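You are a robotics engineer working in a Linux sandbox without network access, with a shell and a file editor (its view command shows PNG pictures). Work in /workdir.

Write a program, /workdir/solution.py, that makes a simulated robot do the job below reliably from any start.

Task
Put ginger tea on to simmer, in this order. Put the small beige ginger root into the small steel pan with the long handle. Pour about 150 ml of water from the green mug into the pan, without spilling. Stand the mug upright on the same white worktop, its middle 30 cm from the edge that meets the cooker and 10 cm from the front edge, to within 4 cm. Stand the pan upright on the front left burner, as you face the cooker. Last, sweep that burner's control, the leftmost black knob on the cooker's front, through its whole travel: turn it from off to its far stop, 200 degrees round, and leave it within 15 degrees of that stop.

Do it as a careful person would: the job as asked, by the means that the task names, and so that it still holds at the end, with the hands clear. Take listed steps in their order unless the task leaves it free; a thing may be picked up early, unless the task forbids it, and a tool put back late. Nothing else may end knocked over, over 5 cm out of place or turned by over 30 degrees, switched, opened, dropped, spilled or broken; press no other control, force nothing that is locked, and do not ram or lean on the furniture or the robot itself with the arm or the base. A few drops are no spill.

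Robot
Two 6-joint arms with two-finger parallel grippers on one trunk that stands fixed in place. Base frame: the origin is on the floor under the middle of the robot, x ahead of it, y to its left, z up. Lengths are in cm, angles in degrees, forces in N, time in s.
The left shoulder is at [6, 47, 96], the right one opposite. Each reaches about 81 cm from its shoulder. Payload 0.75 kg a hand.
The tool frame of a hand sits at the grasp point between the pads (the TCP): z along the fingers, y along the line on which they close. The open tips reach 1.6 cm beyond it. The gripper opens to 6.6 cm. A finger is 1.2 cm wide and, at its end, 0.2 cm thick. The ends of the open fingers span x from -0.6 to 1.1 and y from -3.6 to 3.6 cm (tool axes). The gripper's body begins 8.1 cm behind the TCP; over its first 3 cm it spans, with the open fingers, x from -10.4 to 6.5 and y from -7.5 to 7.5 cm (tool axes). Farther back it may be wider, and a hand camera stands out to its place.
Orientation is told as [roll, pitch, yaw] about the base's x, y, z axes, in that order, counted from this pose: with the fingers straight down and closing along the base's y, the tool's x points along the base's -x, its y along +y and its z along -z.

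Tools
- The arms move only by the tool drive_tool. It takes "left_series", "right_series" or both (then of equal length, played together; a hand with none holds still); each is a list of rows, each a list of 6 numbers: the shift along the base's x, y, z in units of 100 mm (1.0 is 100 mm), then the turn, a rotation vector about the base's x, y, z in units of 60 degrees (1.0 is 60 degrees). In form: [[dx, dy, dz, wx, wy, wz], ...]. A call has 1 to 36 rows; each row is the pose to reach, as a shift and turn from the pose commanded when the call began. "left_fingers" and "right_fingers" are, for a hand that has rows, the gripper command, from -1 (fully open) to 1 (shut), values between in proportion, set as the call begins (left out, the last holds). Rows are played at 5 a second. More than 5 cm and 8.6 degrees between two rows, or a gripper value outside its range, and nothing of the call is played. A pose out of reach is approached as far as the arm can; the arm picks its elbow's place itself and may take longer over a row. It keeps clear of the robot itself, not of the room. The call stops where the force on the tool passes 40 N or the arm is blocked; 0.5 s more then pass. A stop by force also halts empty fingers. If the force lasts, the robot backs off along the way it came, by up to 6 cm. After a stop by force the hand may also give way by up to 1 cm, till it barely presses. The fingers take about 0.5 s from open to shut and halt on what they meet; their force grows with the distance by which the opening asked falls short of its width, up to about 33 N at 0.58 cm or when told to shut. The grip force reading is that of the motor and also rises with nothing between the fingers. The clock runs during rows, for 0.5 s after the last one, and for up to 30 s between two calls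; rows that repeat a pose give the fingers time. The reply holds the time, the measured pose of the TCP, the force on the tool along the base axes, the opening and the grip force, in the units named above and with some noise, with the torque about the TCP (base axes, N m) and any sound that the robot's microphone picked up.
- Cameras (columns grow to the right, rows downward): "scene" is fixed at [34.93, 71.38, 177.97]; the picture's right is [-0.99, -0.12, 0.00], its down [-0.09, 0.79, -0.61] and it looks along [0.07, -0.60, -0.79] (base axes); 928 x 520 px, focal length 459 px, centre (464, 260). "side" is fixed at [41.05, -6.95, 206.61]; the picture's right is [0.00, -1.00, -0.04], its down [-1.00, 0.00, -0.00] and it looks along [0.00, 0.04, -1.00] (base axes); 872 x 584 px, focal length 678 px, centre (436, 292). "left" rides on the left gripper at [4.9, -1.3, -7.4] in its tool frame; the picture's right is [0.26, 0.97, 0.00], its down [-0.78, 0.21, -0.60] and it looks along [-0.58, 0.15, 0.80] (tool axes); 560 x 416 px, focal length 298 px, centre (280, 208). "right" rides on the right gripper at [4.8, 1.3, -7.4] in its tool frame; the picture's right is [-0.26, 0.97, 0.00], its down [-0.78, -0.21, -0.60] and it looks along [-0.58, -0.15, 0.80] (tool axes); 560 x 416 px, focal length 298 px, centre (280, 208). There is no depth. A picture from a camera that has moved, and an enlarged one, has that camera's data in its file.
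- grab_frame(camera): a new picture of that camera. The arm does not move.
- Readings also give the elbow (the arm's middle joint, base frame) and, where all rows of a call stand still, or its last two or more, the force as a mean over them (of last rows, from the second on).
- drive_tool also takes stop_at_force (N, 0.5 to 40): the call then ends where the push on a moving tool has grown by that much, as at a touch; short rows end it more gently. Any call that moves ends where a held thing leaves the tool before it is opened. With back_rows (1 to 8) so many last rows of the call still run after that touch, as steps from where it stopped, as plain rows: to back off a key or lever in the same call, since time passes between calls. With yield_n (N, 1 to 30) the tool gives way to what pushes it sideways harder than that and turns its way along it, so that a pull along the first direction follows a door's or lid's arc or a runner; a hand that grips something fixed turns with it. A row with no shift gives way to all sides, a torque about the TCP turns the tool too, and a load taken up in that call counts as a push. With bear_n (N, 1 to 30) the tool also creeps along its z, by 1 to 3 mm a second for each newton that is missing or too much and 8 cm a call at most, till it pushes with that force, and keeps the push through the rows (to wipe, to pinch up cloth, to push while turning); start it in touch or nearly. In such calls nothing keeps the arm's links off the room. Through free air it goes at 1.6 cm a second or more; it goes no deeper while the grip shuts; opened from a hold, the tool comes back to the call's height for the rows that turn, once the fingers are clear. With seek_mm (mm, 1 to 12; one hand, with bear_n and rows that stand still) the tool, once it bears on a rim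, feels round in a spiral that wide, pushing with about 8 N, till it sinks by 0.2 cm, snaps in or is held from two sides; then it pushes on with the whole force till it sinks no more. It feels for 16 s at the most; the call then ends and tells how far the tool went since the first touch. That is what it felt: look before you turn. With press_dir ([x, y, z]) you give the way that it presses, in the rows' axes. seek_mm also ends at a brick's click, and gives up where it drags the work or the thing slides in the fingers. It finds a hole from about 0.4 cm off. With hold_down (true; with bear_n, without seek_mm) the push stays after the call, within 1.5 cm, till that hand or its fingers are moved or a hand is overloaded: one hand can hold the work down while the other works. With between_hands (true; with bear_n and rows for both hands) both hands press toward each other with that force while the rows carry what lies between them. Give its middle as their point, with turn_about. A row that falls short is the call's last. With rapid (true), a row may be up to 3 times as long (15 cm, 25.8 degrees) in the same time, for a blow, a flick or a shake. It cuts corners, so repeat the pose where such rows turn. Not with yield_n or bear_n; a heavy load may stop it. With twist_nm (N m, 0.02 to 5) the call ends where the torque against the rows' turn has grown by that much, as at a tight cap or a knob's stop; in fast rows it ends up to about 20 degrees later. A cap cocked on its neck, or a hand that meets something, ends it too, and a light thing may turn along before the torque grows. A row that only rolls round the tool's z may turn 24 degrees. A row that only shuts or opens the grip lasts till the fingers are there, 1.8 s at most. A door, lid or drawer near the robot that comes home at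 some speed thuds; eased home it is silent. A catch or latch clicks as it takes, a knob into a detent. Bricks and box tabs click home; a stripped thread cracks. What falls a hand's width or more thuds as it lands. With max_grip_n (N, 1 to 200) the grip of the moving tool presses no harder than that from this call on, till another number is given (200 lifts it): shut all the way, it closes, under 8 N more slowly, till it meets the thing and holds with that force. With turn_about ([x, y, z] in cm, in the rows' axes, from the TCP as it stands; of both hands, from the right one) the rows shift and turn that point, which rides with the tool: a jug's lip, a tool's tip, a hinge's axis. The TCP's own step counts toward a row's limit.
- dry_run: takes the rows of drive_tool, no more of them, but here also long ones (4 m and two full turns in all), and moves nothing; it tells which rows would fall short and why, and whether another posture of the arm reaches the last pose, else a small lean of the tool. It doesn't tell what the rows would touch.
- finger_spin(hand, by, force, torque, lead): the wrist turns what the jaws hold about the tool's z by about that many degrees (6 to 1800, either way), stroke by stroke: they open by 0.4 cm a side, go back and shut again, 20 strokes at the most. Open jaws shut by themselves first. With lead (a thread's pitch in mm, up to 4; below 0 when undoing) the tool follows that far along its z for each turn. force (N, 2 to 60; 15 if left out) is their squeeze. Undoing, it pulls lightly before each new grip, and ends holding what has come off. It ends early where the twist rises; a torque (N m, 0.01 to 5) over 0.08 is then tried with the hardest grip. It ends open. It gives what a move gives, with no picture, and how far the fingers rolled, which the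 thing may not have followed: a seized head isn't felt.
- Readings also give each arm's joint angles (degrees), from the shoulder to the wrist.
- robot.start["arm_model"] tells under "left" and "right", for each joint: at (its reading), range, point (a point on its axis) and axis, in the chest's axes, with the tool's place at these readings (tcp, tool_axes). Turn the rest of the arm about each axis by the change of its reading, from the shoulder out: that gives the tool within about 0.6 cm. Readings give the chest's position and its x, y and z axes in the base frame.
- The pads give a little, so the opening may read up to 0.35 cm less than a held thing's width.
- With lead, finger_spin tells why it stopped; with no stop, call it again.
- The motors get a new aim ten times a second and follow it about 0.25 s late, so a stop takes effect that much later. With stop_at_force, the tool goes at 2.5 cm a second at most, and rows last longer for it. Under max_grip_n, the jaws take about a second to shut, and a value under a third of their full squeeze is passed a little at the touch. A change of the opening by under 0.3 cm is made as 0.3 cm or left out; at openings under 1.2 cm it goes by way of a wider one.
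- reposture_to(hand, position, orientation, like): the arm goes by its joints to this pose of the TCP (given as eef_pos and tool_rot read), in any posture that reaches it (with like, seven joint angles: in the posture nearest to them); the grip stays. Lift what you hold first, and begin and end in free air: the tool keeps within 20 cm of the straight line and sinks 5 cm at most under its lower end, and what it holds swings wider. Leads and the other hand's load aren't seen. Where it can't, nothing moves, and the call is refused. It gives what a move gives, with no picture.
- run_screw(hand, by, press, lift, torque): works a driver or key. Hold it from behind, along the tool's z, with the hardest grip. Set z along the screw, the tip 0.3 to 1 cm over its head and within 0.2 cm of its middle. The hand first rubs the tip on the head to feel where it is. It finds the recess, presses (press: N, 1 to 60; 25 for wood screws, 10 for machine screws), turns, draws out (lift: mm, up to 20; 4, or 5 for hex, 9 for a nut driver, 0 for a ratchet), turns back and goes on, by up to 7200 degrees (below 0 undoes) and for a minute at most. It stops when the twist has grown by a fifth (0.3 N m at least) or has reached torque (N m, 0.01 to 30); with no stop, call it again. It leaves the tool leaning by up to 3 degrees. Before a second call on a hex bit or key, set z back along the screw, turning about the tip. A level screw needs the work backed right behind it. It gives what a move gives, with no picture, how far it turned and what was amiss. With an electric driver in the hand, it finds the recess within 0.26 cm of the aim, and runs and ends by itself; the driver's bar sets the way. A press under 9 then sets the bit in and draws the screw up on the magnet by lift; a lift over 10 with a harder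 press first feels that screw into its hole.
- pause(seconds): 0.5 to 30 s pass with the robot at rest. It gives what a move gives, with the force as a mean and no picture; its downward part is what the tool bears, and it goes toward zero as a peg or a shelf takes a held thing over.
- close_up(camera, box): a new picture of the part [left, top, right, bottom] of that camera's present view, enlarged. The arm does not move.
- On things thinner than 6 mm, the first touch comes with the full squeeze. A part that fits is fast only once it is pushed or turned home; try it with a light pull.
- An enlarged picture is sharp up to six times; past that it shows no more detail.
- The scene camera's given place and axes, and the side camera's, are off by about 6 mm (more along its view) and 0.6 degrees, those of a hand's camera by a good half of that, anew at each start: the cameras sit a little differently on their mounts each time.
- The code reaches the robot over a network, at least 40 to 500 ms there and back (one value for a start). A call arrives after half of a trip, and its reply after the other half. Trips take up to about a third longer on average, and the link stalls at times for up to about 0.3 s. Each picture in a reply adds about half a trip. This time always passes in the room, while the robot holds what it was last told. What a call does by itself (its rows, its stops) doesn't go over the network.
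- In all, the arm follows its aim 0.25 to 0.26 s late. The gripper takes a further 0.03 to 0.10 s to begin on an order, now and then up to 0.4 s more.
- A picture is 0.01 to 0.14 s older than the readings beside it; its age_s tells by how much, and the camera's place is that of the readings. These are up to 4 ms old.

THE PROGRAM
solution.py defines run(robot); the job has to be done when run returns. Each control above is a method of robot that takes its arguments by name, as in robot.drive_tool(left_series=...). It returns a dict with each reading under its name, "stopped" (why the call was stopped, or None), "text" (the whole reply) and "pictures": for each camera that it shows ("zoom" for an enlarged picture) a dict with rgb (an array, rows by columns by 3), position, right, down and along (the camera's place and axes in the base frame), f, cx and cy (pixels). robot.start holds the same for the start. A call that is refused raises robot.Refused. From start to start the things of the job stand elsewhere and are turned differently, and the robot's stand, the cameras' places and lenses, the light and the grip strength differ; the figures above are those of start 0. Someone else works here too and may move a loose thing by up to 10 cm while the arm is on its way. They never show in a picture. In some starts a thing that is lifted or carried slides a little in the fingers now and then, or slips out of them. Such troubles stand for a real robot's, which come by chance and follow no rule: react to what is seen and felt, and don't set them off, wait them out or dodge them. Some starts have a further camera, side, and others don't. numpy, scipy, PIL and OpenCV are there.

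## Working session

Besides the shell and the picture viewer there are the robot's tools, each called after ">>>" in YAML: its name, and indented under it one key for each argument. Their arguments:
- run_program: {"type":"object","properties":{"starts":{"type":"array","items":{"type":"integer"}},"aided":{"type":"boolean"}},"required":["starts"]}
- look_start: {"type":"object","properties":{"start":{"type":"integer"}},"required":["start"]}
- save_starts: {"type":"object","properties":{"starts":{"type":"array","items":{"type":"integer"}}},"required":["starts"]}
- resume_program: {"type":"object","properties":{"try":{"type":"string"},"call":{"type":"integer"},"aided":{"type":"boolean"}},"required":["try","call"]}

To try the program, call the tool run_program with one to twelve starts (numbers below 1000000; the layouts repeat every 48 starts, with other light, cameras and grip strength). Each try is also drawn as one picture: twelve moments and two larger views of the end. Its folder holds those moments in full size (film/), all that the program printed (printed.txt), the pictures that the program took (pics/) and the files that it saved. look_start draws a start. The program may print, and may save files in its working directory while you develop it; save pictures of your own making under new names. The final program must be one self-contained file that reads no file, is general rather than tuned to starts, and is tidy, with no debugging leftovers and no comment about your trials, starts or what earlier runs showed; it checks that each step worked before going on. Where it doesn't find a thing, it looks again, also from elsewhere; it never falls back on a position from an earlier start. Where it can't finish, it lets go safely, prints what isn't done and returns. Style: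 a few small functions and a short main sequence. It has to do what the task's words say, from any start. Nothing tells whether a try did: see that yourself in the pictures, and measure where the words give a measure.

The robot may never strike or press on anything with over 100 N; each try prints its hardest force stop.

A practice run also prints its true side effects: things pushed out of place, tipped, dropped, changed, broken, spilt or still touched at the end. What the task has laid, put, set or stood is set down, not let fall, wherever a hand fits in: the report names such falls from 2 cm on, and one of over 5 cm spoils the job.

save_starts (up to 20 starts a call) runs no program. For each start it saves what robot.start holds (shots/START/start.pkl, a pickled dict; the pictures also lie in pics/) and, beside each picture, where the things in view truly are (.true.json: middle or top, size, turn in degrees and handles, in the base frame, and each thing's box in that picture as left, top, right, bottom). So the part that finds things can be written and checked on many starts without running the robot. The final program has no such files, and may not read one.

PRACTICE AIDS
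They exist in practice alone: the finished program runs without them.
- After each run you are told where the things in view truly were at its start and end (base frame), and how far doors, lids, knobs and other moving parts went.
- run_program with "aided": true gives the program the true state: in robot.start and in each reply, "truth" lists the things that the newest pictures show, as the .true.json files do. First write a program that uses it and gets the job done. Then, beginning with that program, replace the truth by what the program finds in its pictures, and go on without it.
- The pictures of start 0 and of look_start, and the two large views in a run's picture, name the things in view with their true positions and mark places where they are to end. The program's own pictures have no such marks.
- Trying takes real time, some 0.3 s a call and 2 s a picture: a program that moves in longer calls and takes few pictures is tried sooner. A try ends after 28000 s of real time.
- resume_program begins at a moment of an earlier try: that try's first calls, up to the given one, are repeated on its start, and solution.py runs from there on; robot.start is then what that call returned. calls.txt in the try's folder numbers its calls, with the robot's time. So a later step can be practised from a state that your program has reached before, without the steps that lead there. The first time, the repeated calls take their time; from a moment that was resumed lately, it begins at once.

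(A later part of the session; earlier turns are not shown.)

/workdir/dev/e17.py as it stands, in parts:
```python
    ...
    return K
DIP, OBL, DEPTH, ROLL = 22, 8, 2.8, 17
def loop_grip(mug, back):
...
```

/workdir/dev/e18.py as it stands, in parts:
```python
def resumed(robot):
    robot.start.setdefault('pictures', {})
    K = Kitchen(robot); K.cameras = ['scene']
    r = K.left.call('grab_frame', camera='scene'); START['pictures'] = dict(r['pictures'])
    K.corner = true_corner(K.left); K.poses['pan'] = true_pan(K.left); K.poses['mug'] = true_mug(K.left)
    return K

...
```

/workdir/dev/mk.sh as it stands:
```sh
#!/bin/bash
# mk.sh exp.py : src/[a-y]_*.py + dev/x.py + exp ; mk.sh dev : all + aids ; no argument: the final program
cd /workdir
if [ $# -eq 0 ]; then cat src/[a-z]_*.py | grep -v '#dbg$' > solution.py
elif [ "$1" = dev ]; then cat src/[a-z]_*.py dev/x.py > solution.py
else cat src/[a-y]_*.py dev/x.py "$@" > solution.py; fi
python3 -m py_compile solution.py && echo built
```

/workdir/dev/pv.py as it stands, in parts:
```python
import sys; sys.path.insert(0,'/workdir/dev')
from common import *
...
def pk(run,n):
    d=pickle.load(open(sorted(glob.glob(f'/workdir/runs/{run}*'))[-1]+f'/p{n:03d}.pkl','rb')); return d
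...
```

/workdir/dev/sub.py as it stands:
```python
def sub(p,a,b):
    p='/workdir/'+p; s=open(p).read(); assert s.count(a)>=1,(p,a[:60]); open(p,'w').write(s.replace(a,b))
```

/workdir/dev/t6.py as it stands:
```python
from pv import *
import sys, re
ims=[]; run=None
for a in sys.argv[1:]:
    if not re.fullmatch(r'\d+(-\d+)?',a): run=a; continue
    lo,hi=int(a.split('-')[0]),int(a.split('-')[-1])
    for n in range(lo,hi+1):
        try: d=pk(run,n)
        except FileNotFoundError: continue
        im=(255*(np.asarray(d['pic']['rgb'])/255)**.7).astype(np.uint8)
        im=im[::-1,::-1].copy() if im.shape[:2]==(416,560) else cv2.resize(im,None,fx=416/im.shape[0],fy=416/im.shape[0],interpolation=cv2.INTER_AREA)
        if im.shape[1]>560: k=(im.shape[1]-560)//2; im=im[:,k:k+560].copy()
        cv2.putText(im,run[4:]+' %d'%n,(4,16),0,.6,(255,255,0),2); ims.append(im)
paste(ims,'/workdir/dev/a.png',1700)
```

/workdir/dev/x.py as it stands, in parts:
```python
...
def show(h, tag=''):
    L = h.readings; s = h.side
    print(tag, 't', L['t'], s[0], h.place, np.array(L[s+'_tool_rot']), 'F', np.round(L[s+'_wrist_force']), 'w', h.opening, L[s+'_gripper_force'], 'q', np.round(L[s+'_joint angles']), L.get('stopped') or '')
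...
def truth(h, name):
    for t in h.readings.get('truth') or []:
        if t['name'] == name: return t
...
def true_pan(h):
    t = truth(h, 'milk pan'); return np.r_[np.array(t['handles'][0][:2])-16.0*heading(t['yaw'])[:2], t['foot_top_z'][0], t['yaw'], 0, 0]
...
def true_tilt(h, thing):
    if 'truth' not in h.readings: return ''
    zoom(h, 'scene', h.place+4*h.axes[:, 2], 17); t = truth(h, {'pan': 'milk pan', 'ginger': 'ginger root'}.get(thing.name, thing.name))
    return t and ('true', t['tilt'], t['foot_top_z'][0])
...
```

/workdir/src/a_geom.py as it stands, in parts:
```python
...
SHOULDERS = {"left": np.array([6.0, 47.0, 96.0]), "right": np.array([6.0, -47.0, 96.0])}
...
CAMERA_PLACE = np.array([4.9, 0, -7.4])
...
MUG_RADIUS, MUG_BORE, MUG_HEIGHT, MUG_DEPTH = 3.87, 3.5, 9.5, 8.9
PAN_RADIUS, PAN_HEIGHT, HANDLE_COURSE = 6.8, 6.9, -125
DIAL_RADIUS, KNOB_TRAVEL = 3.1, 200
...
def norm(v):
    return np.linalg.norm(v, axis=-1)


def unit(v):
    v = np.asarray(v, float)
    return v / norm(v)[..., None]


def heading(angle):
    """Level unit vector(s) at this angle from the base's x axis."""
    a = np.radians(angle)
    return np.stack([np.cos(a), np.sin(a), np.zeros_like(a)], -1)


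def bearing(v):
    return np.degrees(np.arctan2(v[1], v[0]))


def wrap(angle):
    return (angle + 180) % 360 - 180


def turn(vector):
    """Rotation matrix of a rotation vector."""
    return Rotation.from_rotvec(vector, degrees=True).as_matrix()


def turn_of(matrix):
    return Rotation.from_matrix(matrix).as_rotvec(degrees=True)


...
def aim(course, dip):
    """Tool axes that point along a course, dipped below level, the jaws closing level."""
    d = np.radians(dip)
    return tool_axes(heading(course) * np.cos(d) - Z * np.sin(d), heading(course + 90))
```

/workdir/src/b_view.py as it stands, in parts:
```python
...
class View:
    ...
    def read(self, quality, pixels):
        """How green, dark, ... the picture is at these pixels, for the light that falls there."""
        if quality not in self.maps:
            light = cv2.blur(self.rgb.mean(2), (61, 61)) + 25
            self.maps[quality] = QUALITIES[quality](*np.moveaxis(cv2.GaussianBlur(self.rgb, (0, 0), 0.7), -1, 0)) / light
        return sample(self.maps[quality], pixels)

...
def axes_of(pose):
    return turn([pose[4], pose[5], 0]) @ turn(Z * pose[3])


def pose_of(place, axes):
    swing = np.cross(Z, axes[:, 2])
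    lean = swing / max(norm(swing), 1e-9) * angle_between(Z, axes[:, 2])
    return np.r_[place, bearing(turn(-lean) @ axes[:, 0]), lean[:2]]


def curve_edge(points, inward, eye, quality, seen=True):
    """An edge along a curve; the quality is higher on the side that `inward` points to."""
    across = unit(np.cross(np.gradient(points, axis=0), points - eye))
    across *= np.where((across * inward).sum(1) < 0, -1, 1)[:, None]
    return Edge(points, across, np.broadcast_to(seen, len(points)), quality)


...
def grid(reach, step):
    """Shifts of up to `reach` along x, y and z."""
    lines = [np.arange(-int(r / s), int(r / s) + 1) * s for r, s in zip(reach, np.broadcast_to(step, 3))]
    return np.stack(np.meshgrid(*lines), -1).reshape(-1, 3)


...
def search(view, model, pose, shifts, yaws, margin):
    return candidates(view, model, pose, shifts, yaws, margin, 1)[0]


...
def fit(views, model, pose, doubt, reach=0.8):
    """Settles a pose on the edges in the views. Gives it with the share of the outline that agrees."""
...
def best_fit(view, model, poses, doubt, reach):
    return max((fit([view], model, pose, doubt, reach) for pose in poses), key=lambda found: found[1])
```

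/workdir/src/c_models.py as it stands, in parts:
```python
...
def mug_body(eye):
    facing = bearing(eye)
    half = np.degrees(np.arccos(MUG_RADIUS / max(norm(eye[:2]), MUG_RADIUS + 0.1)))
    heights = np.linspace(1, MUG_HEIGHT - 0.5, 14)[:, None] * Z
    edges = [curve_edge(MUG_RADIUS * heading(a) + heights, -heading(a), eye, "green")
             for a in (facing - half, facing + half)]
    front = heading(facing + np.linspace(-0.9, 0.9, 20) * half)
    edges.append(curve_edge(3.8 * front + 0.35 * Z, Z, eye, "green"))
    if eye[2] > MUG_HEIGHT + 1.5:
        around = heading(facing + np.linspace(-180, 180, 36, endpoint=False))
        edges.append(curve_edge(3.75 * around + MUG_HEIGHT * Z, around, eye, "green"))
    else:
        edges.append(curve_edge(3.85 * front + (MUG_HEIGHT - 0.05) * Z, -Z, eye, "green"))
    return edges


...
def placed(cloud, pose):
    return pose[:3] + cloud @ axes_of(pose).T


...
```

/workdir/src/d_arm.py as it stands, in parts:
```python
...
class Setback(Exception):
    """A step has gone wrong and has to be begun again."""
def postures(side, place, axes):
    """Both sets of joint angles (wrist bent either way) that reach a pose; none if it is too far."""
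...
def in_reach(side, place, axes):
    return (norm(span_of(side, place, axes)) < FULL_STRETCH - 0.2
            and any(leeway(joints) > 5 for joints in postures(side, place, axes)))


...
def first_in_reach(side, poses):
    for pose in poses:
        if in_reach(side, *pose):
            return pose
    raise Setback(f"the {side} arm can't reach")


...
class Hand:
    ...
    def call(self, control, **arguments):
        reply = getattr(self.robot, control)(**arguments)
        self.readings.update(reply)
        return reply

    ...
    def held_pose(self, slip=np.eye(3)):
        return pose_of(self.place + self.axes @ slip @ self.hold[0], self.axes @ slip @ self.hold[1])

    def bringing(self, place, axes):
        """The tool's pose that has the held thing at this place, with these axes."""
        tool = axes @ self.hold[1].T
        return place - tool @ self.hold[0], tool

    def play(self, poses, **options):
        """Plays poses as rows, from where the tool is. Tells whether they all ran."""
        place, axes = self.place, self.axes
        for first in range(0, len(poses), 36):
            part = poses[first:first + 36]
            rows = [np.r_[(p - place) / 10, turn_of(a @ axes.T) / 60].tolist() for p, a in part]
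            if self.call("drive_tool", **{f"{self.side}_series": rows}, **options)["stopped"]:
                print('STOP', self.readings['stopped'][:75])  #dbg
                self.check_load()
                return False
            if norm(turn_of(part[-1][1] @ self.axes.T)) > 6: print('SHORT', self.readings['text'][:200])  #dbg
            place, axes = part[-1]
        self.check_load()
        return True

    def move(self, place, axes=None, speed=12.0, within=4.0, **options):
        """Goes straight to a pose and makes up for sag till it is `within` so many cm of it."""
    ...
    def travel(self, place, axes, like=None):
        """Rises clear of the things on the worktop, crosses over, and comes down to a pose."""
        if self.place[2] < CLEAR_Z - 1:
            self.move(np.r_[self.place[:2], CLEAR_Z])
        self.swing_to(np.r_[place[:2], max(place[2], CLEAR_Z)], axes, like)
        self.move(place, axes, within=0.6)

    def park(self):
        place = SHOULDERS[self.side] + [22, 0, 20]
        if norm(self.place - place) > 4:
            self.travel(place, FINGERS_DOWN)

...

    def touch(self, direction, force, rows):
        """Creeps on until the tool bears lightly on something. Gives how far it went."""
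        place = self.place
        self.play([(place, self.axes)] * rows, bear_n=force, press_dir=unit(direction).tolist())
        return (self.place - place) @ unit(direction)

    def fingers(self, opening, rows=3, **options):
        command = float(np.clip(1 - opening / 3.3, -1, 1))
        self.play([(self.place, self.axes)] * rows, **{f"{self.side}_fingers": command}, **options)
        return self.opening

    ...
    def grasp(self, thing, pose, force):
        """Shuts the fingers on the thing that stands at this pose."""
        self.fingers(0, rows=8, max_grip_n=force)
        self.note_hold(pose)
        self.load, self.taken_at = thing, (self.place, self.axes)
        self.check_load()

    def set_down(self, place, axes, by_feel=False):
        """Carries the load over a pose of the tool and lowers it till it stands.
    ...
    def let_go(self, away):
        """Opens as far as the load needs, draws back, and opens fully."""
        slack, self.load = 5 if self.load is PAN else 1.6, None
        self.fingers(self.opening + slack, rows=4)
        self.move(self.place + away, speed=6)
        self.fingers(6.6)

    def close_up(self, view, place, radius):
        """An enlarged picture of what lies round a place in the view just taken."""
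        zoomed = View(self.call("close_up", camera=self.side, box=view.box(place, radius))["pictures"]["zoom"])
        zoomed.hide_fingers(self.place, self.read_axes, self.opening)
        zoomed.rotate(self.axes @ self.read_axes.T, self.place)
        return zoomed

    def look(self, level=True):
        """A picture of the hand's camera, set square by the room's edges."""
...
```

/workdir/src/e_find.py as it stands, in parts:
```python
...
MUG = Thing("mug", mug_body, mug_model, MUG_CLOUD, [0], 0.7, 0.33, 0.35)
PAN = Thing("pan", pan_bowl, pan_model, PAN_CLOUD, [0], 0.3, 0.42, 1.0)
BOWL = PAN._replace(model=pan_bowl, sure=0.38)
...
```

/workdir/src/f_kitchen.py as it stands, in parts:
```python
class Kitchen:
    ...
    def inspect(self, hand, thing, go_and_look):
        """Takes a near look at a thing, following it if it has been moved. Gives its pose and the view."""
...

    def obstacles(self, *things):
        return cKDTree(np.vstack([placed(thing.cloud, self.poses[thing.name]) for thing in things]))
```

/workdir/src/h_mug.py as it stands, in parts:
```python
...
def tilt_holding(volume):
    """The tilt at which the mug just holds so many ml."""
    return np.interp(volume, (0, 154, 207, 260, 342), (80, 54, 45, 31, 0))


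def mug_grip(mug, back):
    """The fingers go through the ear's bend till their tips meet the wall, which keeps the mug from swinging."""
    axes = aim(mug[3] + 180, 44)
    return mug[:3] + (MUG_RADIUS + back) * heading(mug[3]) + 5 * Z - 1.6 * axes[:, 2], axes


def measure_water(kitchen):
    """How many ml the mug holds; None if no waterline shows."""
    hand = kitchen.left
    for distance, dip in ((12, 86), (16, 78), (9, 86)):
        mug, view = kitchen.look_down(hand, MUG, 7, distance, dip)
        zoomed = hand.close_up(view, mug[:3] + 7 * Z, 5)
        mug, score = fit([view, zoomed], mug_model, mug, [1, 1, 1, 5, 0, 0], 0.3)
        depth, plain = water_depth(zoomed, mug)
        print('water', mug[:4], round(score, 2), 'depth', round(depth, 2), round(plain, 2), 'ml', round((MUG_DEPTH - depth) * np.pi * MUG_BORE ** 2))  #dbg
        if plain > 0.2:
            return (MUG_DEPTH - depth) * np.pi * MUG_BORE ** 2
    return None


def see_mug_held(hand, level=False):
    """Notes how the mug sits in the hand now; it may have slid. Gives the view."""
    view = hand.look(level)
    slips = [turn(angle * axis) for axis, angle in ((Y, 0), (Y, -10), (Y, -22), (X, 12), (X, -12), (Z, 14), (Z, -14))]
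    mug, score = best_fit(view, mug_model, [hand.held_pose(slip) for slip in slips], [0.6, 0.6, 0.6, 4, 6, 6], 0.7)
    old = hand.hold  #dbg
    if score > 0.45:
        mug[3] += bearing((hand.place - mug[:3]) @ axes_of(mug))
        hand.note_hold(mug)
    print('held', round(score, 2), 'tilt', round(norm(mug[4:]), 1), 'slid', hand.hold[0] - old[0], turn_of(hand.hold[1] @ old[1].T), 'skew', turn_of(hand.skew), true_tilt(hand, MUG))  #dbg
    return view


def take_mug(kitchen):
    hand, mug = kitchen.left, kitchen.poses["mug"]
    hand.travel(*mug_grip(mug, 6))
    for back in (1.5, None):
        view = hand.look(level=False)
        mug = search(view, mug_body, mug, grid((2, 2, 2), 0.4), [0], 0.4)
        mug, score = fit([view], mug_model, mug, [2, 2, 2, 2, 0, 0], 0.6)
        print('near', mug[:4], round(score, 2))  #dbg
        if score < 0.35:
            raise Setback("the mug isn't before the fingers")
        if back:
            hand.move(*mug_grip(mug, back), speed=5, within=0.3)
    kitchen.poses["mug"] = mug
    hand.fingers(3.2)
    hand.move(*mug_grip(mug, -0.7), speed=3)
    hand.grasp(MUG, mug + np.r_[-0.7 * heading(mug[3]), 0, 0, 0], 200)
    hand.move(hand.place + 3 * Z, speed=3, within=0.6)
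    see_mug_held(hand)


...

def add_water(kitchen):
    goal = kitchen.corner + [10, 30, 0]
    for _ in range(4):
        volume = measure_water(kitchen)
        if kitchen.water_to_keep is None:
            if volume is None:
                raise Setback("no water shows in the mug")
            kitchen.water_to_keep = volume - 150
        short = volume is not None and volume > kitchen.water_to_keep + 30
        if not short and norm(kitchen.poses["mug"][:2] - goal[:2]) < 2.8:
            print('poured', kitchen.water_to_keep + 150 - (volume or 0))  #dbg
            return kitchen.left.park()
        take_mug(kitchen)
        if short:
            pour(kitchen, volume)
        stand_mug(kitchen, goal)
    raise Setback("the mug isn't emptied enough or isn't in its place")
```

```bash
cd /workdir && grep '^(7' runs/038_start43/printed.txt; sed -i "s/print('SHORT', self.readings\['text'\]\[:200\])/print('SHORT', self.reading('joint angles').round())/" src/d_arm.py; grep -n SHORT src/d_arm.py
```

```text
(7.5, 5.0, 17, 8) 0.46 [0.73 0.22 0.84 1.77] 3: ear [0.08 0.57 0.06] yaw 0 t0 w3.01 | 0: ear [-0.61  0.47 -0.43] yaw 15 t0 w2.59 | shut ear [-0.65  0.39 -0.45] yaw 15 t0 w0.94 | yaw 15 t0 w2.24
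(7.5, 5.5, 17, 8) 0.21 [ 1.19 -1.92  2.24  1.53] 3: ear [-1.05  0.75  4.76] yaw 29 t0 w2.9 | 0: ear [-1.55  1.73  3.94] yaw 36 t0 w2.55 | shut ear [-1.56  1.44  3.99] yaw 36 t0 w0.0 | yaw 36 t0 w2.2
(7.6, 5.3, 8, 8) 0.21 [0.14 0.84 2.35 3.65] 3: ear [-0.49 -0.04  1.89] yaw 15 t0 w2.9 | 0: ear [-0.87 -0.16  0.8 ] yaw 18 t0 w2.59 | shut ear [-1.43  0.13  2.38] yaw 32 t0 w0.0 | yaw 32 t0 w2.2
(7.5, 5.3, 17, 0) 0.29 [0.73 0.52 1.82 5.28] 3: ear [-0.79 -0.6   8.74] yaw 0 t0 w2.9 | 0: ear [-0.77 -1.13  7.75] yaw 0 t0 w2.59 | shut ear [-0.69 -1.43  7.71] yaw 0 t0 w0.0 | yaw 0 t0 w2.2
(7.4, 5.2, 24, 8) 0.62 [0.37 0.75 0.54 2.21] 3: ear [ 0.22 -2.43 13.23] yaw 0 t0 w2.9 | 0: ear [-0.   -2.31 11.78] yaw 0 t0 w2.59 | shut ear [ 0.13 -2.18 11.79] yaw 0 t0 w0.0 | yaw 0 t0 w2.2
123:            if norm(turn_of(part[-1][1] @ self.axes.T)) > 6: print('SHORT', self.reading('joint angles').round())  #dbg
```

```bash
cd /workdir && python3 - <<'E'
s=open('dev/e17.py').read()
s=s[:s.index('DIP, OBL')]+'''
def loop_grip(mug, depth, r, z, roll, obl, w=2.9, dip=22):
    axes = turn(heading(mug[3] + 90) * roll) @ aim(mug[3] + 90 + obl, dip)
    return mug[:3] + r * heading(mug[3]) + z * Z + depth * axes[:, 2] - (w / 2 + .25) * axes[:, 1], axes
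def tm(h):
    h.call('grab_frame', camera='left'); t = truth(h, 'mug')
    return np.r_[np.array(t['centre']) - 1.9 * heading(t['yaw']) - 4.75 * Z, t['yaw'], 0, 0], t['tilt']
def run(robot):
    K = resumed(robot); h = K.left; mug = K.poses['mug']
    h.look()
    h.travel(*loop_grip(mug, -7, 5.5, 5.3, 15, 0))
    for back in (-3.5, None):
        view = h.look(level=False)
        mug = search(view, mug_body, mug, grid((2, 2, 2), 0.4), [0], 0.4)
        mug, score = fit([view], mug_model, mug, [2, 2, 2, 4, 0, 0], 0.6)
        if back: h.move(*loop_grip(mug, back, 5.5, 5.3, 15, 0), speed=5, within=0.3, left_fingers=1 - 2.9 / 3.3)
    off = mug - tm(h)[0]; off[3] = 0; print(off, score)
    for P in ((5.5, 5.4, 15, 0), (5.5, 4.8, 15, 0), (5.5, 6.0, 15, 0), (5.1, 5.4, 15, 0), (5.9, 5.4, 15, 0), (5.5, 5.4, 4, 0), (5.5, 5.4, 15, -12)):
        m0 = tm(h)[0]; mug = m0 + off
        h.move(*loop_grip(mug, -1.5, *P), speed=4, within=0.2)
        h.move(*loop_grip(mug, -0.3, *P), speed=3, within=0.2)
        for depth in np.arange(0.3, 4, 0.6):
            h.move(*loop_grip(mug, depth, *P), speed=3, within=0.25)
            m, tilt = tm(h)
            if abs(wrap(m[3] - m0[3])) > 0.5 or norm(m[:3] - m0[:3]) > 0.25 or tilt > 1: break
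        z = h.axes[:, 2]; face = turn(-Z * m[3]) @ (h.place + 1.7 * h.axes[:, 1] - m[:3] - off[:3]); z = turn(-Z * m[3]) @ z
        d = face[1] / z[1]
        print(P, 'depth %.1f' % d, 'face', (face - d * z)[[0, 2]], 'moved', turn(-Z * m0[3]) @ (m[:3] - m0[:3]), wrap(m[3] - m0[3]), tilt)
        h.move(h.place - (d + 1.5) * h.axes[:, 2], speed=4)
'''
open('dev/e18.py','w').write(s)
E
dev/mk.sh dev/e18.py
```

```text
built
```

>>> resume_program:
  try: "031_start43"
  call: 36
  aided: true

```text
start 43: the program ran to its end; ended at 123 s after 81 calls; force stops 0; side effects: none; picture: runs/039_start43/film.png
truly, at the start (base frame, cm): ginger root middle [33.3, 4.2, 92.4], turned -112.0 degrees; milk pan middle [51.9, 6.9, 96.3], turned -125.0 degrees; mug middle [38.4, 17.9, 96.1], turned 150.0 degrees; left worktop top [44.0, 28.0, 91.4], turned -90.0 degrees; front left ring top [46.5, -21.5, 94.6], turned -90.0 degrees; front left knob middle [26.8, -17.9, 85.3], turned to 0.0 degrees (shut 0.0, open 200.0); back right knob middle [26.8, -55.0, 85.3], turned to 0.0 degrees (shut 0.0, open 200.0); burner cap middle [46.5, -62.5, 92.7], turned -90.0 degrees; back left knob middle [26.8, -29.0, 85.3], turned to 0.0 degrees (shut 0.0, open 200.0); front right knob middle [26.8, -66.1, 85.3], turned to 0.0 degrees (shut 0.0, open 200.0); right hob grate middle [58.2, -59.6, 92.7], turned -90.0 degrees; burner cap middle [46.5, -21.5, 92.7], turned -90.0 degrees; left hob grate middle [58.2, -24.4, 92.7], turned -90.0 degrees; pink gerbera middle [71.2, 3.6, 115.6], turned -90.0 degrees; apple middle [65.5, 20.2, 97.5], turned -104.0 degrees; pink gerbera middle [71.4, 8.8, 115.3], turned -90.0 degrees
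truly, at the end (base frame, cm): ginger root middle [55.6, 13.4, 92.9], turned -33.0 degrees; milk pan middle [51.9, 6.9, 96.3], turned -125.0 degrees; mug middle [37.9, 14.8, 96.1], turned -176.0 degrees; front left ring top [46.5, -21.5, 94.6], turned -90.0 degrees; front left knob middle [26.8, -17.9, 85.3], turned to 0.0 degrees (shut 0.0, open 200.0); wide hand towel middle [30.3, 22.4, 69.5], its own corners [[29.3, 32.5, 60.1], [29.5, 13.6, 59.5], [30.4, 13.1, 58.4], [30.9, 31.8, 58.3]], 8% lying open; utensil drawer middle [52.4, 28.4, 77.4], slid to 0.0 (shut 0.0, open 40.0); back right knob middle [26.8, -55.0, 85.3], turned to 0.0 degrees (shut 0.0, open 200.0); burner cap middle [46.5, -62.5, 92.7], turned -90.0 degrees; apple middle [65.5, 20.2, 97.5], turned -104.0 degrees; back left knob middle [26.8, -29.0, 85.3], turned to 0.0 degrees (shut 0.0, open 200.0); front right knob middle [26.8, -66.1, 85.3], turned to 0.0 degrees (shut 0.0, open 200.0); orange middle [64.9, 34.8, 98.0], turned -54.0 degrees; right hob grate middle [58.2, -59.6, 92.7], turned -90.0 degrees; orange middle [68.3, 27.4, 98.3], turned -51.0 degrees; burner cap middle [46.5, -21.5, 92.7], turned -90.0 degrees
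truly, parts that move: front left knob turns from 0 (shut) to 200 (open) degrees: 0 at the start, 0 to 0 on the way, 0 at the end; back right knob turns from 0 (shut) to 200 (open) degrees: 0 at the start, 0 to 0 on the way, 0 at the end; back left knob turns from 0 (shut) to 200 (open) degrees: 0 at the start, 0 to 0 on the way, 0 at the end; front right knob turns from 0 (shut) to 200 (open) degrees: 0 at the start, 0 to 0 on the way, 0 at the end; utensil drawer slides from 0 (shut) to 400 (open) mm: 0 at the start, 0 to 0 on the way, 0 at the end
[0.75 0.27 0.86 0.   0.   0.  ] 0.4353971532533403
(5.5, 5.4, 15, 0) depth -0.3 face [5.54 5.4 ] moved [-0.06  0.18  0.  ] 4.0 0
(5.5, 4.8, 15, 0) depth 0.1 face [5.51 4.94] moved [0.05 0.07 0.  ] 2.0 0
(5.5, 6.0, 15, 0) depth -0.9 face [5.31 5.62] moved [0.04 0.44 0.  ] 7.0 0
(5.1, 5.4, 15, 0) depth -0.7 face [5.2  4.74] moved [-0.16  0.34  0.1 ] 7.0 0
(5.9, 5.4, 15, 0) depth -0.0 face [5.85 5.18] moved [-0.03  0.16  0.  ] 1.0 0
(5.5, 5.4, 4, 0) depth -0.9 face [5.59 4.87] moved [0.03 0.28 0.  ] 7.0 0
(5.5, 5.4, 15, -12) depth -1.1 face [5.81 4.97] moved [-0.12  0.6   0.  ] 6.0 0
```

```bash
cd /workdir && cp src/h_mug.py dev/h_mug_pinch.py
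python3 - <<'E'
import sys; sys.path.insert(0,'/workdir/dev')
from sub import sub
s=open('src/h_mug.py').read()
a=s.index('def mug_grip'); b=s.index('def measure_water'); c=s.index('def see_mug_held'); d=s.index('def add_water')
new='''def mug_grip(mug, back):
    """One finger goes through the ear, rolled to its slant, so that the mug stays hooked if the grip slackens."""
    axes = axes_of(mug) @ turn(17 * Y) @ aim(98, 23)
    return placed(np.array([7.05, 0, 4.85]), mug) + (2.4 - back) * axes[:, 2], axes


def take_mug(kitchen):
    hand, mug = kitchen.left, kitchen.poses["mug"]
    hand.travel(*mug_grip(mug, 10))
    for back in (6, 2.8):
        view = hand.look()
        mug = search(view, mug_model, mug, grid((2, 2, 2), 0.4), (-8, 0, 8), 0.4)
        mug, score = fit([view], mug_model, mug, [2, 2, 2, 5, 0.5, 0.5], 0.6)
        print('near', mug, round(score, 2), turn_of(hand.skew))  #dbg
        if score < 0.3:
            raise Setback("the mug isn't before the fingers")
        hand.move(*mug_grip(mug, back), speed=5, within=0.25, left_fingers=0.12)
    kitchen.poses["mug"] = mug
    hand.move(*mug_grip(mug, 0), speed=3, left_fingers=0.35)
    hand.grasp(MUG, mug, 200)
    hand.hold = hooked(HOOKED_AXES)
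    hand.move(hand.place + 4 * Z, hand.bringing(mug[:3], turn(Z * mug[3]) @ turn(10 * X))[1], speed=4, within=1.5)


def hooked(axes):
    """How the mug sits in the hand when it has these axes there: the ear's bend is between the fingers."""
    return -axes @ [7.0, 0, 5.4], axes


def pouring_pose(hand, pan, tilt, rise=0.0):
    """The mug leans to the left, with its lowest edge over the pan as well as its lip: water runs down to it."""
    course = bearing(pan[:3] - SHOULDERS[hand.side]) - 8
    ahead, left = heading(course), heading(course + 90)
    lean = turn(-ahead * tilt)
    aside = MUG_HEIGHT / 2 * np.sin(np.radians(max(tilt, 30))) + 0.7
    edge = pan[:3] - aside * left - 0.5 * rise * ahead + (PAN_HEIGHT + 0.8 + rise) * Z
    return hand.bringing(edge - MUG_RADIUS * lean @ left, lean @ turn(Z * (course + 240)))


def watch_mug(kitchen, pan):
    """The right hand's camera tells how the mug sits in the left hand, and where the pan is for that arm."""
    hand, stands = kitchen.left, kitchen.poses["pan"]
    guess = hand.held_pose() + np.r_[stands[:3] - pan[:3], 0, 0, 0]
    view = kitchen.right.look(level=False)
    view = kitchen.right.close_up(view, guess[:3] + 2 * Z, 12)
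    spots = [search(view, mug_body, pose_of(guess[:3], turn(slip) @ axes_of(guess)), grid((3, 3, 3), 0.5), [0], 0.5)
             for slip in (0 * X, 12 * X, -12 * X, 12 * Y, -12 * Y)]
    mug, score = best_fit(view, mug_model, spots, [2, 2, 2, 3, 12, 12], 0.8)
    old = hand.hold[1]  #dbg
    if score < 0.3:
        raise Setback("the mug doesn't show in the hand")
    hand.hold = hooked(hand.axes.T @ axes_of(mug))
    new = stands + np.r_[hand.held_pose()[:3] - mug[:3], 0, 0, 0]  #dbg
    print('watch', round(score, 2), 'tilt', round(norm(mug[4:]), 1), 'slid', turn_of(hand.hold[1] @ old.T), 'pan', new[:3] - pan[:3], true_tilt(hand, MUG), true_error(hand, mug, stands))  #dbg
    return stands + np.r_[hand.held_pose()[:3] - mug[:3], 0, 0, 0]


def tip_mug(hand, pan, goal, step, rise=lambda tilt: 0):
    """Tilts the mug over the pan, `step` degrees a row."""
    for _ in range(3):
        tilt = norm(hand.held_pose()[4:])
        tilts = np.linspace(tilt, goal, int(abs(goal - tilt) / step) + 2)[1:]
        if hand.play([pouring_pose(hand, pan, t, rise(t)) for t in (*tilts, goal)]):
            return
    raise Setback("the mug can't be tilted")


def pour(kitchen, volume):
    hand, pan = kitchen.left, kitchen.poses["pan"]
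    ready, last = tilt_holding(volume) - 9, tilt_holding(kitchen.water_to_keep)
    place, axes = pouring_pose(hand, pan, 15, rise=6)
    hand.move(np.r_[hand.place[:2], place[2] - 3], speed=6)
    hand.move(place, axes, speed=9, within=1.5)
    show(hand)  #dbg
    for rise in (2, 0.3):
        pan = watch_mug(kitchen, pan)
        hand.move(*pouring_pose(hand, pan, ready, rise), speed=6, within=0.6)
    show(hand)  #dbg
    for goal in ((ready + last) / 2, last - 5, last):
        pan = watch_mug(kitchen, pan)
        tip_mug(hand, pan, goal, 1.0)
    hand.call("pause", seconds=2)
    show(hand); watch_mug(kitchen, pan); print('aimed', round(last, 1))  #dbg
    tip_mug(hand, pan, 10, 3.8, lambda tilt: min(4, max(last - tilt, 0) / 8))
    watch_mug(kitchen, pan)


def stand_mug(kitchen, goal):
    hand, stood = kitchen.left, kitchen.poses["mug"]
    stand = np.r_[goal[:2] - 0.9 * heading(stood[3] + 15)[:2], stood[2:]] + [0, 0, 0, 15, 0, 0]
    place, axes = hand.bringing(stand[:3], turn(Z * stand[3]))
    hand.set_down(place, axes, by_feel=True)
    kitchen.poses["mug"] = stand
    show(hand); print(true_tilt(hand, MUG))  #dbg
    hand.let_go(-6 * hand.axes[:, 2])


'''
s=s[:a]+s[b:c]+new+s[d:]
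s=s.replace('''        take_mug(kitchen)
        if short:
''','''        if short:
            kitchen.overlook_pan()
        take_mug(kitchen)
        if short:
''').replace("            return kitchen.left.park()","            kitchen.right.park()\n            return kitchen.left.park()")
open('src/h_mug.py','w').write(s)
sub('src/f_kitchen.py','''    def obstacles(self''','''    def overlook_pan(self):
        def go_and_look(pose):
            self.right.overlook(pose[:3] + 8 * Z, 31)
            return self.right.look()
        return self.inspect(self.right, BOWL, go_and_look)

    def obstacles(self''')
sub('src/d_arm.py','''    def touch(self''','''    def overlook(self, target, distance):
        """Has the camera, rolled above the fingers, look down between them at a place beyond the arm's reach."""
        course = bearing(target - SHOULDERS[self.side])

        def pose(dip):
            sight = aim(course, dip)[:, 2]
            axes = turn(-130 * sight) @ aim(course, dip + 22)
            return target - distance * sight - axes @ CAMERA_PLACE, axes
        self.travel(*first_in_reach(self.side, map(pose, range(48, 10, -3))))

    def touch(self''')
sub('src/a_geom.py',"PAN_RADIUS, PAN_HEIGHT","HOOKED_AXES = Rotation.from_rotvec([78, -99, -79], degrees=True).as_matrix()\nPAN_RADIUS, PAN_HEIGHT")
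sub('src/c_models.py','''    edges.append(curve_edge(3.8 * front + 0.35 * Z, Z, eye, "green"))
''','''    back = heading(facing + 180 + np.linspace(-0.9, 0.9, 20) * (180 - half))
    edges.append(curve_edge(3.8 * (front if eye[2] > 0 else back) + 0.35 * Z, Z if eye[2] > 0 else -back, eye, "green"))
''')
sub('src/d_arm.py',"slack, self.load = 5 if self.load is PAN else 1.6, None","slack, self.load = 5 if self.load is PAN else 1.5, None")
open('dev/x.py','a').write('''def true_error(h, mug, pan):
    t = truth(h, 'mug'); p = truth(h, 'milk pan')
    if not (t and p): return None
    c = bearing(pan[:3]-SHOULDERS['left'])-8; a = axes_of(mug)
    low = mug[:3]+MUG_RADIUS*a@unit(-a[2]*[1, 1, 0])
    return 'err', turn(-Z*c) @ (mug[:3]+a@[1.9, 0, 4.75]-pan[:3]-np.array(t['centre'])+true_pan(h)[:3]), 'edge', turn(-Z*c) @ (low-pan[:3])
''')
s=open('dev/e17.py').read()
open('dev/e19.py','w').write(s[:s.index('DIP, OBL')]+'''
def run(robot):
    K = resumed(robot)
    add_water(K)
''')
E
cat > dev/t22.py <<'E'
from pv import *
for C in ((41,-9),(31,-19),(31,1),(36,6)):
  target=np.r_[C[0]+25.5,C[1]+16.8,99.4]; course=bearing(target-SHOULDERS['right'])
  for roll in (130,-130,100,-100):
    for dip in range(48,10,-3):
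        sight=aim(course,dip)[:,2]; axes=turn(roll*sight)@aim(course,dip+22); p=target-31*sight-axes@CAMERA_PLACE
        if in_reach('right',p,axes): print(C,roll,dip,p,max(postures('right',p,axes),key=wrist_ease).round()); break
E
cd dev && python3 t22.py; cd ..; dev/mk.sh dev/e19.py
```

```text
(41, -9) 130 45 [ 55.13  -4.33 114.37] [ 34.  28.   0.  54.  34.  46. 102.]
(41, -9) -130 45 [ 53.3   -2.32 114.37] [  50.   28.    0.   54.  -34.   46. -102.]
(41, -9) 100 39 [ 54.68  -5.26 113.2 ] [32. 30.  0. 51. 38. 54. 69.]
(41, -9) -100 39 [ 52.34  -2.67 113.2 ] [ 53.  30.   0.  51. -38.  54. -69.]
(31, -19) 130 48 [ 45.6  -13.68 115.21] [30.  1.  0. 89. 40. 43. 94.]
(31, -19) -130 48 [ 43.8  -11.65 115.21] [ 53.   1.   0.  89. -40.  43. -94.]
(31, -19) 100 48 [ 46.32 -13.56 115.77] [28.  8.  0. 74. 36. 61. 71.]
(31, -19) -100 48 [ 44.01 -10.95 115.77] [ 55.   8.   0.  74. -36.  61. -71.]
(31, 1) 130 45 [ 47.38   3.89 114.37] [ 44.  29.   0.  51.  34.  47. 103.]
(31, 1) -130 45 [ 45.24   5.56 114.37] [  60.   29.    0.   51.  -34.   47. -103.]
(31, 1) 100 39 [ 47.1   2.9 113.2] [42. 31.  0. 48. 38. 55. 70.]
(31, 1) -100 39 [ 44.35   5.05 113.2 ] [ 63.  31.   0.  48. -38.  55. -70.]
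(36, 6) 130 36 [ 50.92   7.31 111.59] [44. 38.  0. 47. 44. 36. 91.]
(36, 6) -130 36 [ 48.79   9.   111.59] [ 59.  38.   0.  47. -44.  36. -91.]
(36, 6) 100 30 [ 50.75   6.48 110.29] [42. 40.  0. 43. 46. 45. 60.]
(36, 6) -100 30 [ 48.02   8.65 110.29] [ 61.  40.   0.  43. -46.  45. -60.]
built
```

```bash
cd /workdir && sed -i 's/turn(-130 \* sight)/turn(130 * sight)/' src/d_arm.py && sed -i 's/overlook(pose\[:3\] + 8 \* Z, 31)/overlook(pose[:3] + 8 * Z, 35)/' src/f_kitchen.py && python3 - <<'E'
import sys; sys.path.insert(0,'/workdir/dev')
from sub import sub
sub('src/h_mug.py',"edge = pan[:3] - aside * left - 0.5 * rise * ahead + (PAN_HEIGHT + 0.8 + rise) * Z","edge = pan[:3] - aside * left - 0.4 * rise * ahead + (PAN_HEIGHT + 0.8 + rise) * Z")
sub('src/h_mug.py',"pouring_pose(hand, pan, 15, rise=6)","pouring_pose(hand, pan, 20, rise=5)")
E
dev/mk.sh dev/e19.py
```

```text
built
```

>>> resume_program:
  try: "031_start43"
  call: 32
  aided: true

```text
start 43: the program crashed; ended at 98 s after 47 calls; force stops 0; side effects: mug tipped; mug is still touched; picture: runs/040_start43/film.png
truly, at the start (base frame, cm): ginger root middle [33.3, 4.2, 92.4], turned -112.0 degrees; milk pan middle [51.9, 6.9, 96.3], turned -125.0 degrees; mug middle [38.4, 17.9, 96.1], turned 150.0 degrees; left worktop top [44.0, 28.0, 91.4], turned -90.0 degrees; front left ring top [46.5, -21.5, 94.6], turned -90.0 degrees; front left knob middle [26.8, -17.9, 85.3], turned to 0.0 degrees (shut 0.0, open 200.0); back right knob middle [26.8, -55.0, 85.3], turned to 0.0 degrees (shut 0.0, open 200.0); burner cap middle [46.5, -62.5, 92.7], turned -90.0 degrees; back left knob middle [26.8, -29.0, 85.3], turned to 0.0 degrees (shut 0.0, open 200.0); front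 right knob middle [26.8, -66.1, 85.3], turned to 0.0 degrees (shut 0.0, open 200.0); right hob grate middle [58.2, -59.6, 92.7], turned -90.0 degrees; burner cap middle [46.5, -21.5, 92.7], turned -90.0 degrees; left hob grate middle [58.2, -24.4, 92.7], turned -90.0 degrees; pink gerbera middle [71.2, 3.6, 115.6], turned -90.0 degrees; apple middle [65.5, 20.2, 97.5], turned -104.0 degrees; pink gerbera middle [71.4, 8.8, 115.3], turned -90.0 degrees
truly, at the end (base frame, cm): ginger root middle [55.6, 13.4, 92.9], turned -34.0 degrees; milk pan middle [51.9, 6.9, 96.3], turned -125.0 degrees; mug middle [54.0, 11.1, 106.6], turned 152.0 degrees; left worktop top [44.0, 28.0, 91.4], turned -90.0 degrees; front left ring top [46.5, -21.5, 94.6], turned -90.0 degrees; front left knob middle [26.8, -17.9, 85.3], turned to 0.0 degrees (shut 0.0, open 200.0); apple middle [65.5, 20.2, 97.5], turned -104.0 degrees; tall glass vase middle [74.5, 4.8, 110.6], turned -90.0 degrees; orange middle [72.4, 17.7, 97.7], turned -91.0 degrees; orange middle [68.3, 27.4, 98.3], turned -51.0 degrees; pink gerbera middle [71.2, 3.6, 115.6], turned -90.0 degrees; pink gerbera middle [71.4, 8.8, 115.3], turned -90.0 degrees; orange middle [64.9, 34.8, 98.0], turned -54.0 degrees; orange middle [74.9, 29.9, 101.9], turned -66.0 degrees; mandarin middle [73.6, 25.6, 94.4], turned -99.0 degrees; orange middle [80.5, 19.1, 99.0], turned -95.0 degrees
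truly, parts that move: front left knob turns from 0 (shut) to 200 (open) degrees: 0 at the start, 0 to 0 on the way, 0 at the end; back right knob turns from 0 (shut) to 200 (open) degrees: 0 at the start, 0 to 0 on the way, 0 at the end; back left knob turns from 0 (shut) to 200 (open) degrees: 0 at the start, 0 to 0 on the way, 0 at the end; front right knob turns from 0 (shut) to 200 (open) degrees: 0 at the start, 0 to 0 on the way, 0 at the end; utensil drawer slides from 0 (shut) to 400 (open) mm: 0 at the start, 0 to 0 on the way, 0 at the end
e', 42, 99.9) ('err', array([-0.38, -0.33, -0.23]), 'edge', array([-0.75, -3.36,  9.07]))
 t 81.2 l [ 48.81   9.48 109.4 ] [-147.6  -68.6   78. ] F [-15.   7.  -0.] w 0.73 32.8 q [  29.   22.    0.  105.  140.   66. -135.] 
watch 0.6 tilt 40.2 slid [-0.34 -0.2  -2.43] pan [-0.18 -0.23 -0.04] ('true', 40, 98.2) ('err', array([-0.38, -0.13, -0.39]), 'edge', array([-0.38, -4.08,  7.29]))
watch 0.56 tilt 48.5 slid [-1.46  3.97  3.95] pan [0.26 0.31 0.14] ('true', 53, 98.5) ('err', array([-0.46, -0.3 , -0.22]), 'edge', array([-0.11, -3.6 ,  7.98]))
watch 0.45 tilt 60.0 slid [-1.39  5.57  5.04] pan [-0.24 -0.24  0.76] ('true', 69, 98.2) ('err', array([-0.36,  0.43, -0.79]), 'edge', array([-0.35, -3.25,  7.01]))
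 t 97.5 l [ 52.23  13.07 111.15] [-132.9  -25.6   65.7] F [-4.  3.  2.] w 0.7 33.0 q [  32.   29.    0.  103.  169.   82. -113.] 
watch 0.36 tilt 77.4 slid [-9.88  0.62 -4.9 ] pan [-4.57 -2.77  2.63] ('true', 80, 99.0) ('err', array([ 0.52,  5.1 , -3.86]), 'edge', array([ 0.36, -1.24,  4.79]))
aimed 71.7
Traceback (most recent call last):
  File "solution.py", line 1317, in run
    add_water(K)
    ~~~~~~~~~^^^
  File "solution.py", line 1094, in add_water
    pour(kitchen, volume)
    ~~~~^^^^^^^^^^^^^^^^^
  File "solution.py", line 1063, in pour
    tip_mug(hand, pan, 10, 3.8, lambda tilt: min(4, max(last - tilt, 0) / 8))
    ~~~~~~~^^^^^^^^^^^^^^^^^^^^^^^^^^^^^^^^^^^^^^^^^^^^^^^^^^^^^^^^^^^^^^^^^^
  File "solution.py", line 1042, in tip_mug
    if hand.play([pouring_pose(hand, pan, t, rise(t)) for t in (*tilts, goal)]):
       ~~~~~~~~~^^^^^^^^^^^^^^^^^^^^^^^^^^^^^^^^^^^^^^^^^^^^^^^^^^^^^^^^^^^^^^^
  File "solution.py", line 590, in play
    if self.call("drive_tool", **{f"{self.side}_series": rows}, **options)["stopped"]:
       ~~~~~~~~~^^^^^^^^^^^^^^^^^^^^^^^^^^^^^^^^^^^^^^^^^^^^^^^^^^^^^^^^^^
  File "solution.py", line 1282, in _logged
    reply = _call(self, control, **arguments); COUNT[0] += 1
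  File "solution.py", line 549, in call
    reply = getattr(self.robot, control)(**arguments)
Refused: row 1 steps farther than a row can; nothing moved
```

```bash
cd /workdir/dev && head -12 ../runs/040_start43/printed.txt | cut -c1-200; python3 - <<'E'
from pv import *
print([(n,pk('040',n)['cam']) for n in [int(f[-7:-4]) for f in sorted(glob.glob('/workdir/runs/040_start43/p*.pkl'))]])
E
python3 t6.py 040_start43 9-11 24-27 34-35 38-39 45-47
```

```text
inspect mug [ 40.18  17.15  91.81 150.78] 0.48 [-1.47 -0.13 -1.76]
water [ 40.16  17.16  91.92 150.95] 0.41 depth 3.73 0.48 ml 199
inspect pan [  57.43   12.95   91.05 -125.  ] 0.5 [-0.67 -0.4   1.42]
near [ 40.51  17.15  92.09 149.56  -0.03  -0.02] 0.53 [ 0.76  0.84 -1.79]
near [ 40.53  17.1   92.05 154.68  -0.02   0.02] 0.5 [ 1.05  1.01 -1.22]
 t 75.4 l [ 45.98   8.86 113.03] [  38.1  -75.3 -103.7] F [-13.  10.  -8.] w 0.73 33.1 q [  33.    6.    0.  100.   94.   31. -111.] 
watch 0.38 tilt 13.3 slid [ 1.04 17.24  6.06] pan [0.65 0.2  0.04] ('true', 18, 104.9) ('err', array([-0.59, -0.95,  0.34]), 'edge', array([-0.66, -4.28, 14.6 ]))
watch 0.58 tilt 40.3 slid [-6.96  3.75 -4.15] pan [-0.85  0.18  0.42] ('true', 42, 99.9) ('err', array([-0.38, -0.33, -0.23]), 'edge', array([-0.75, -3.36,  9.07]))
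 t 81.2 l [ 48.81   9.48 109.4 ] [-147.6  -68.6   78. ] F [-15.   7.  -0.] w 0.73 32.8 q [  29.   22.    0.  105.  140.   66. -135.] 
watch 0.6 tilt 40.2 slid [-0.34 -0.2  -2.43] pan [-0.18 -0.23 -0.04] ('true', 40, 98.2) ('err', array([-0.38, -0.13, -0.39]), 'edge', array([-0.38, -4.08,  7.29]))
watch 0.56 tilt 48.5 slid [-1.46  3.97  3.95] pan [0.26 0.31 0.14] ('true', 53, 98.5) ('err', array([-0.46, -0.3 , -0.22]), 'edge', array([-0.11, -3.6 ,  7.98]))
watch 0.45 tilt 60.0 slid [-1.39  5.57  5.04] pan [-0.24 -0.24  0.76] ('true', 69, 98.2) ('err', array([-0.36,  0.43, -0.79]), 'edge', array([-0.35, -3.25,  7.01]))
[(1, 'scene'), (4, 'left'), (5, 'zoom'), (8, 'right'), (12, 'left'), (14, 'left'), (23, 'right'), (24, 'zoom'), (25, 'zoom'), (27, 'right'), (28, 'zoom'), (29, 'zoom'), (31, 'right'), (32, 'zoom'), (33, 'zoom'), (35, 'right'), (36, 'zoom'), (37, 'zoom'), (39, 'right'), (40, 'zoom'), (41, 'zoom'), (44, 'right'), (45, 'zoom'), (46, 'zoom')]
```

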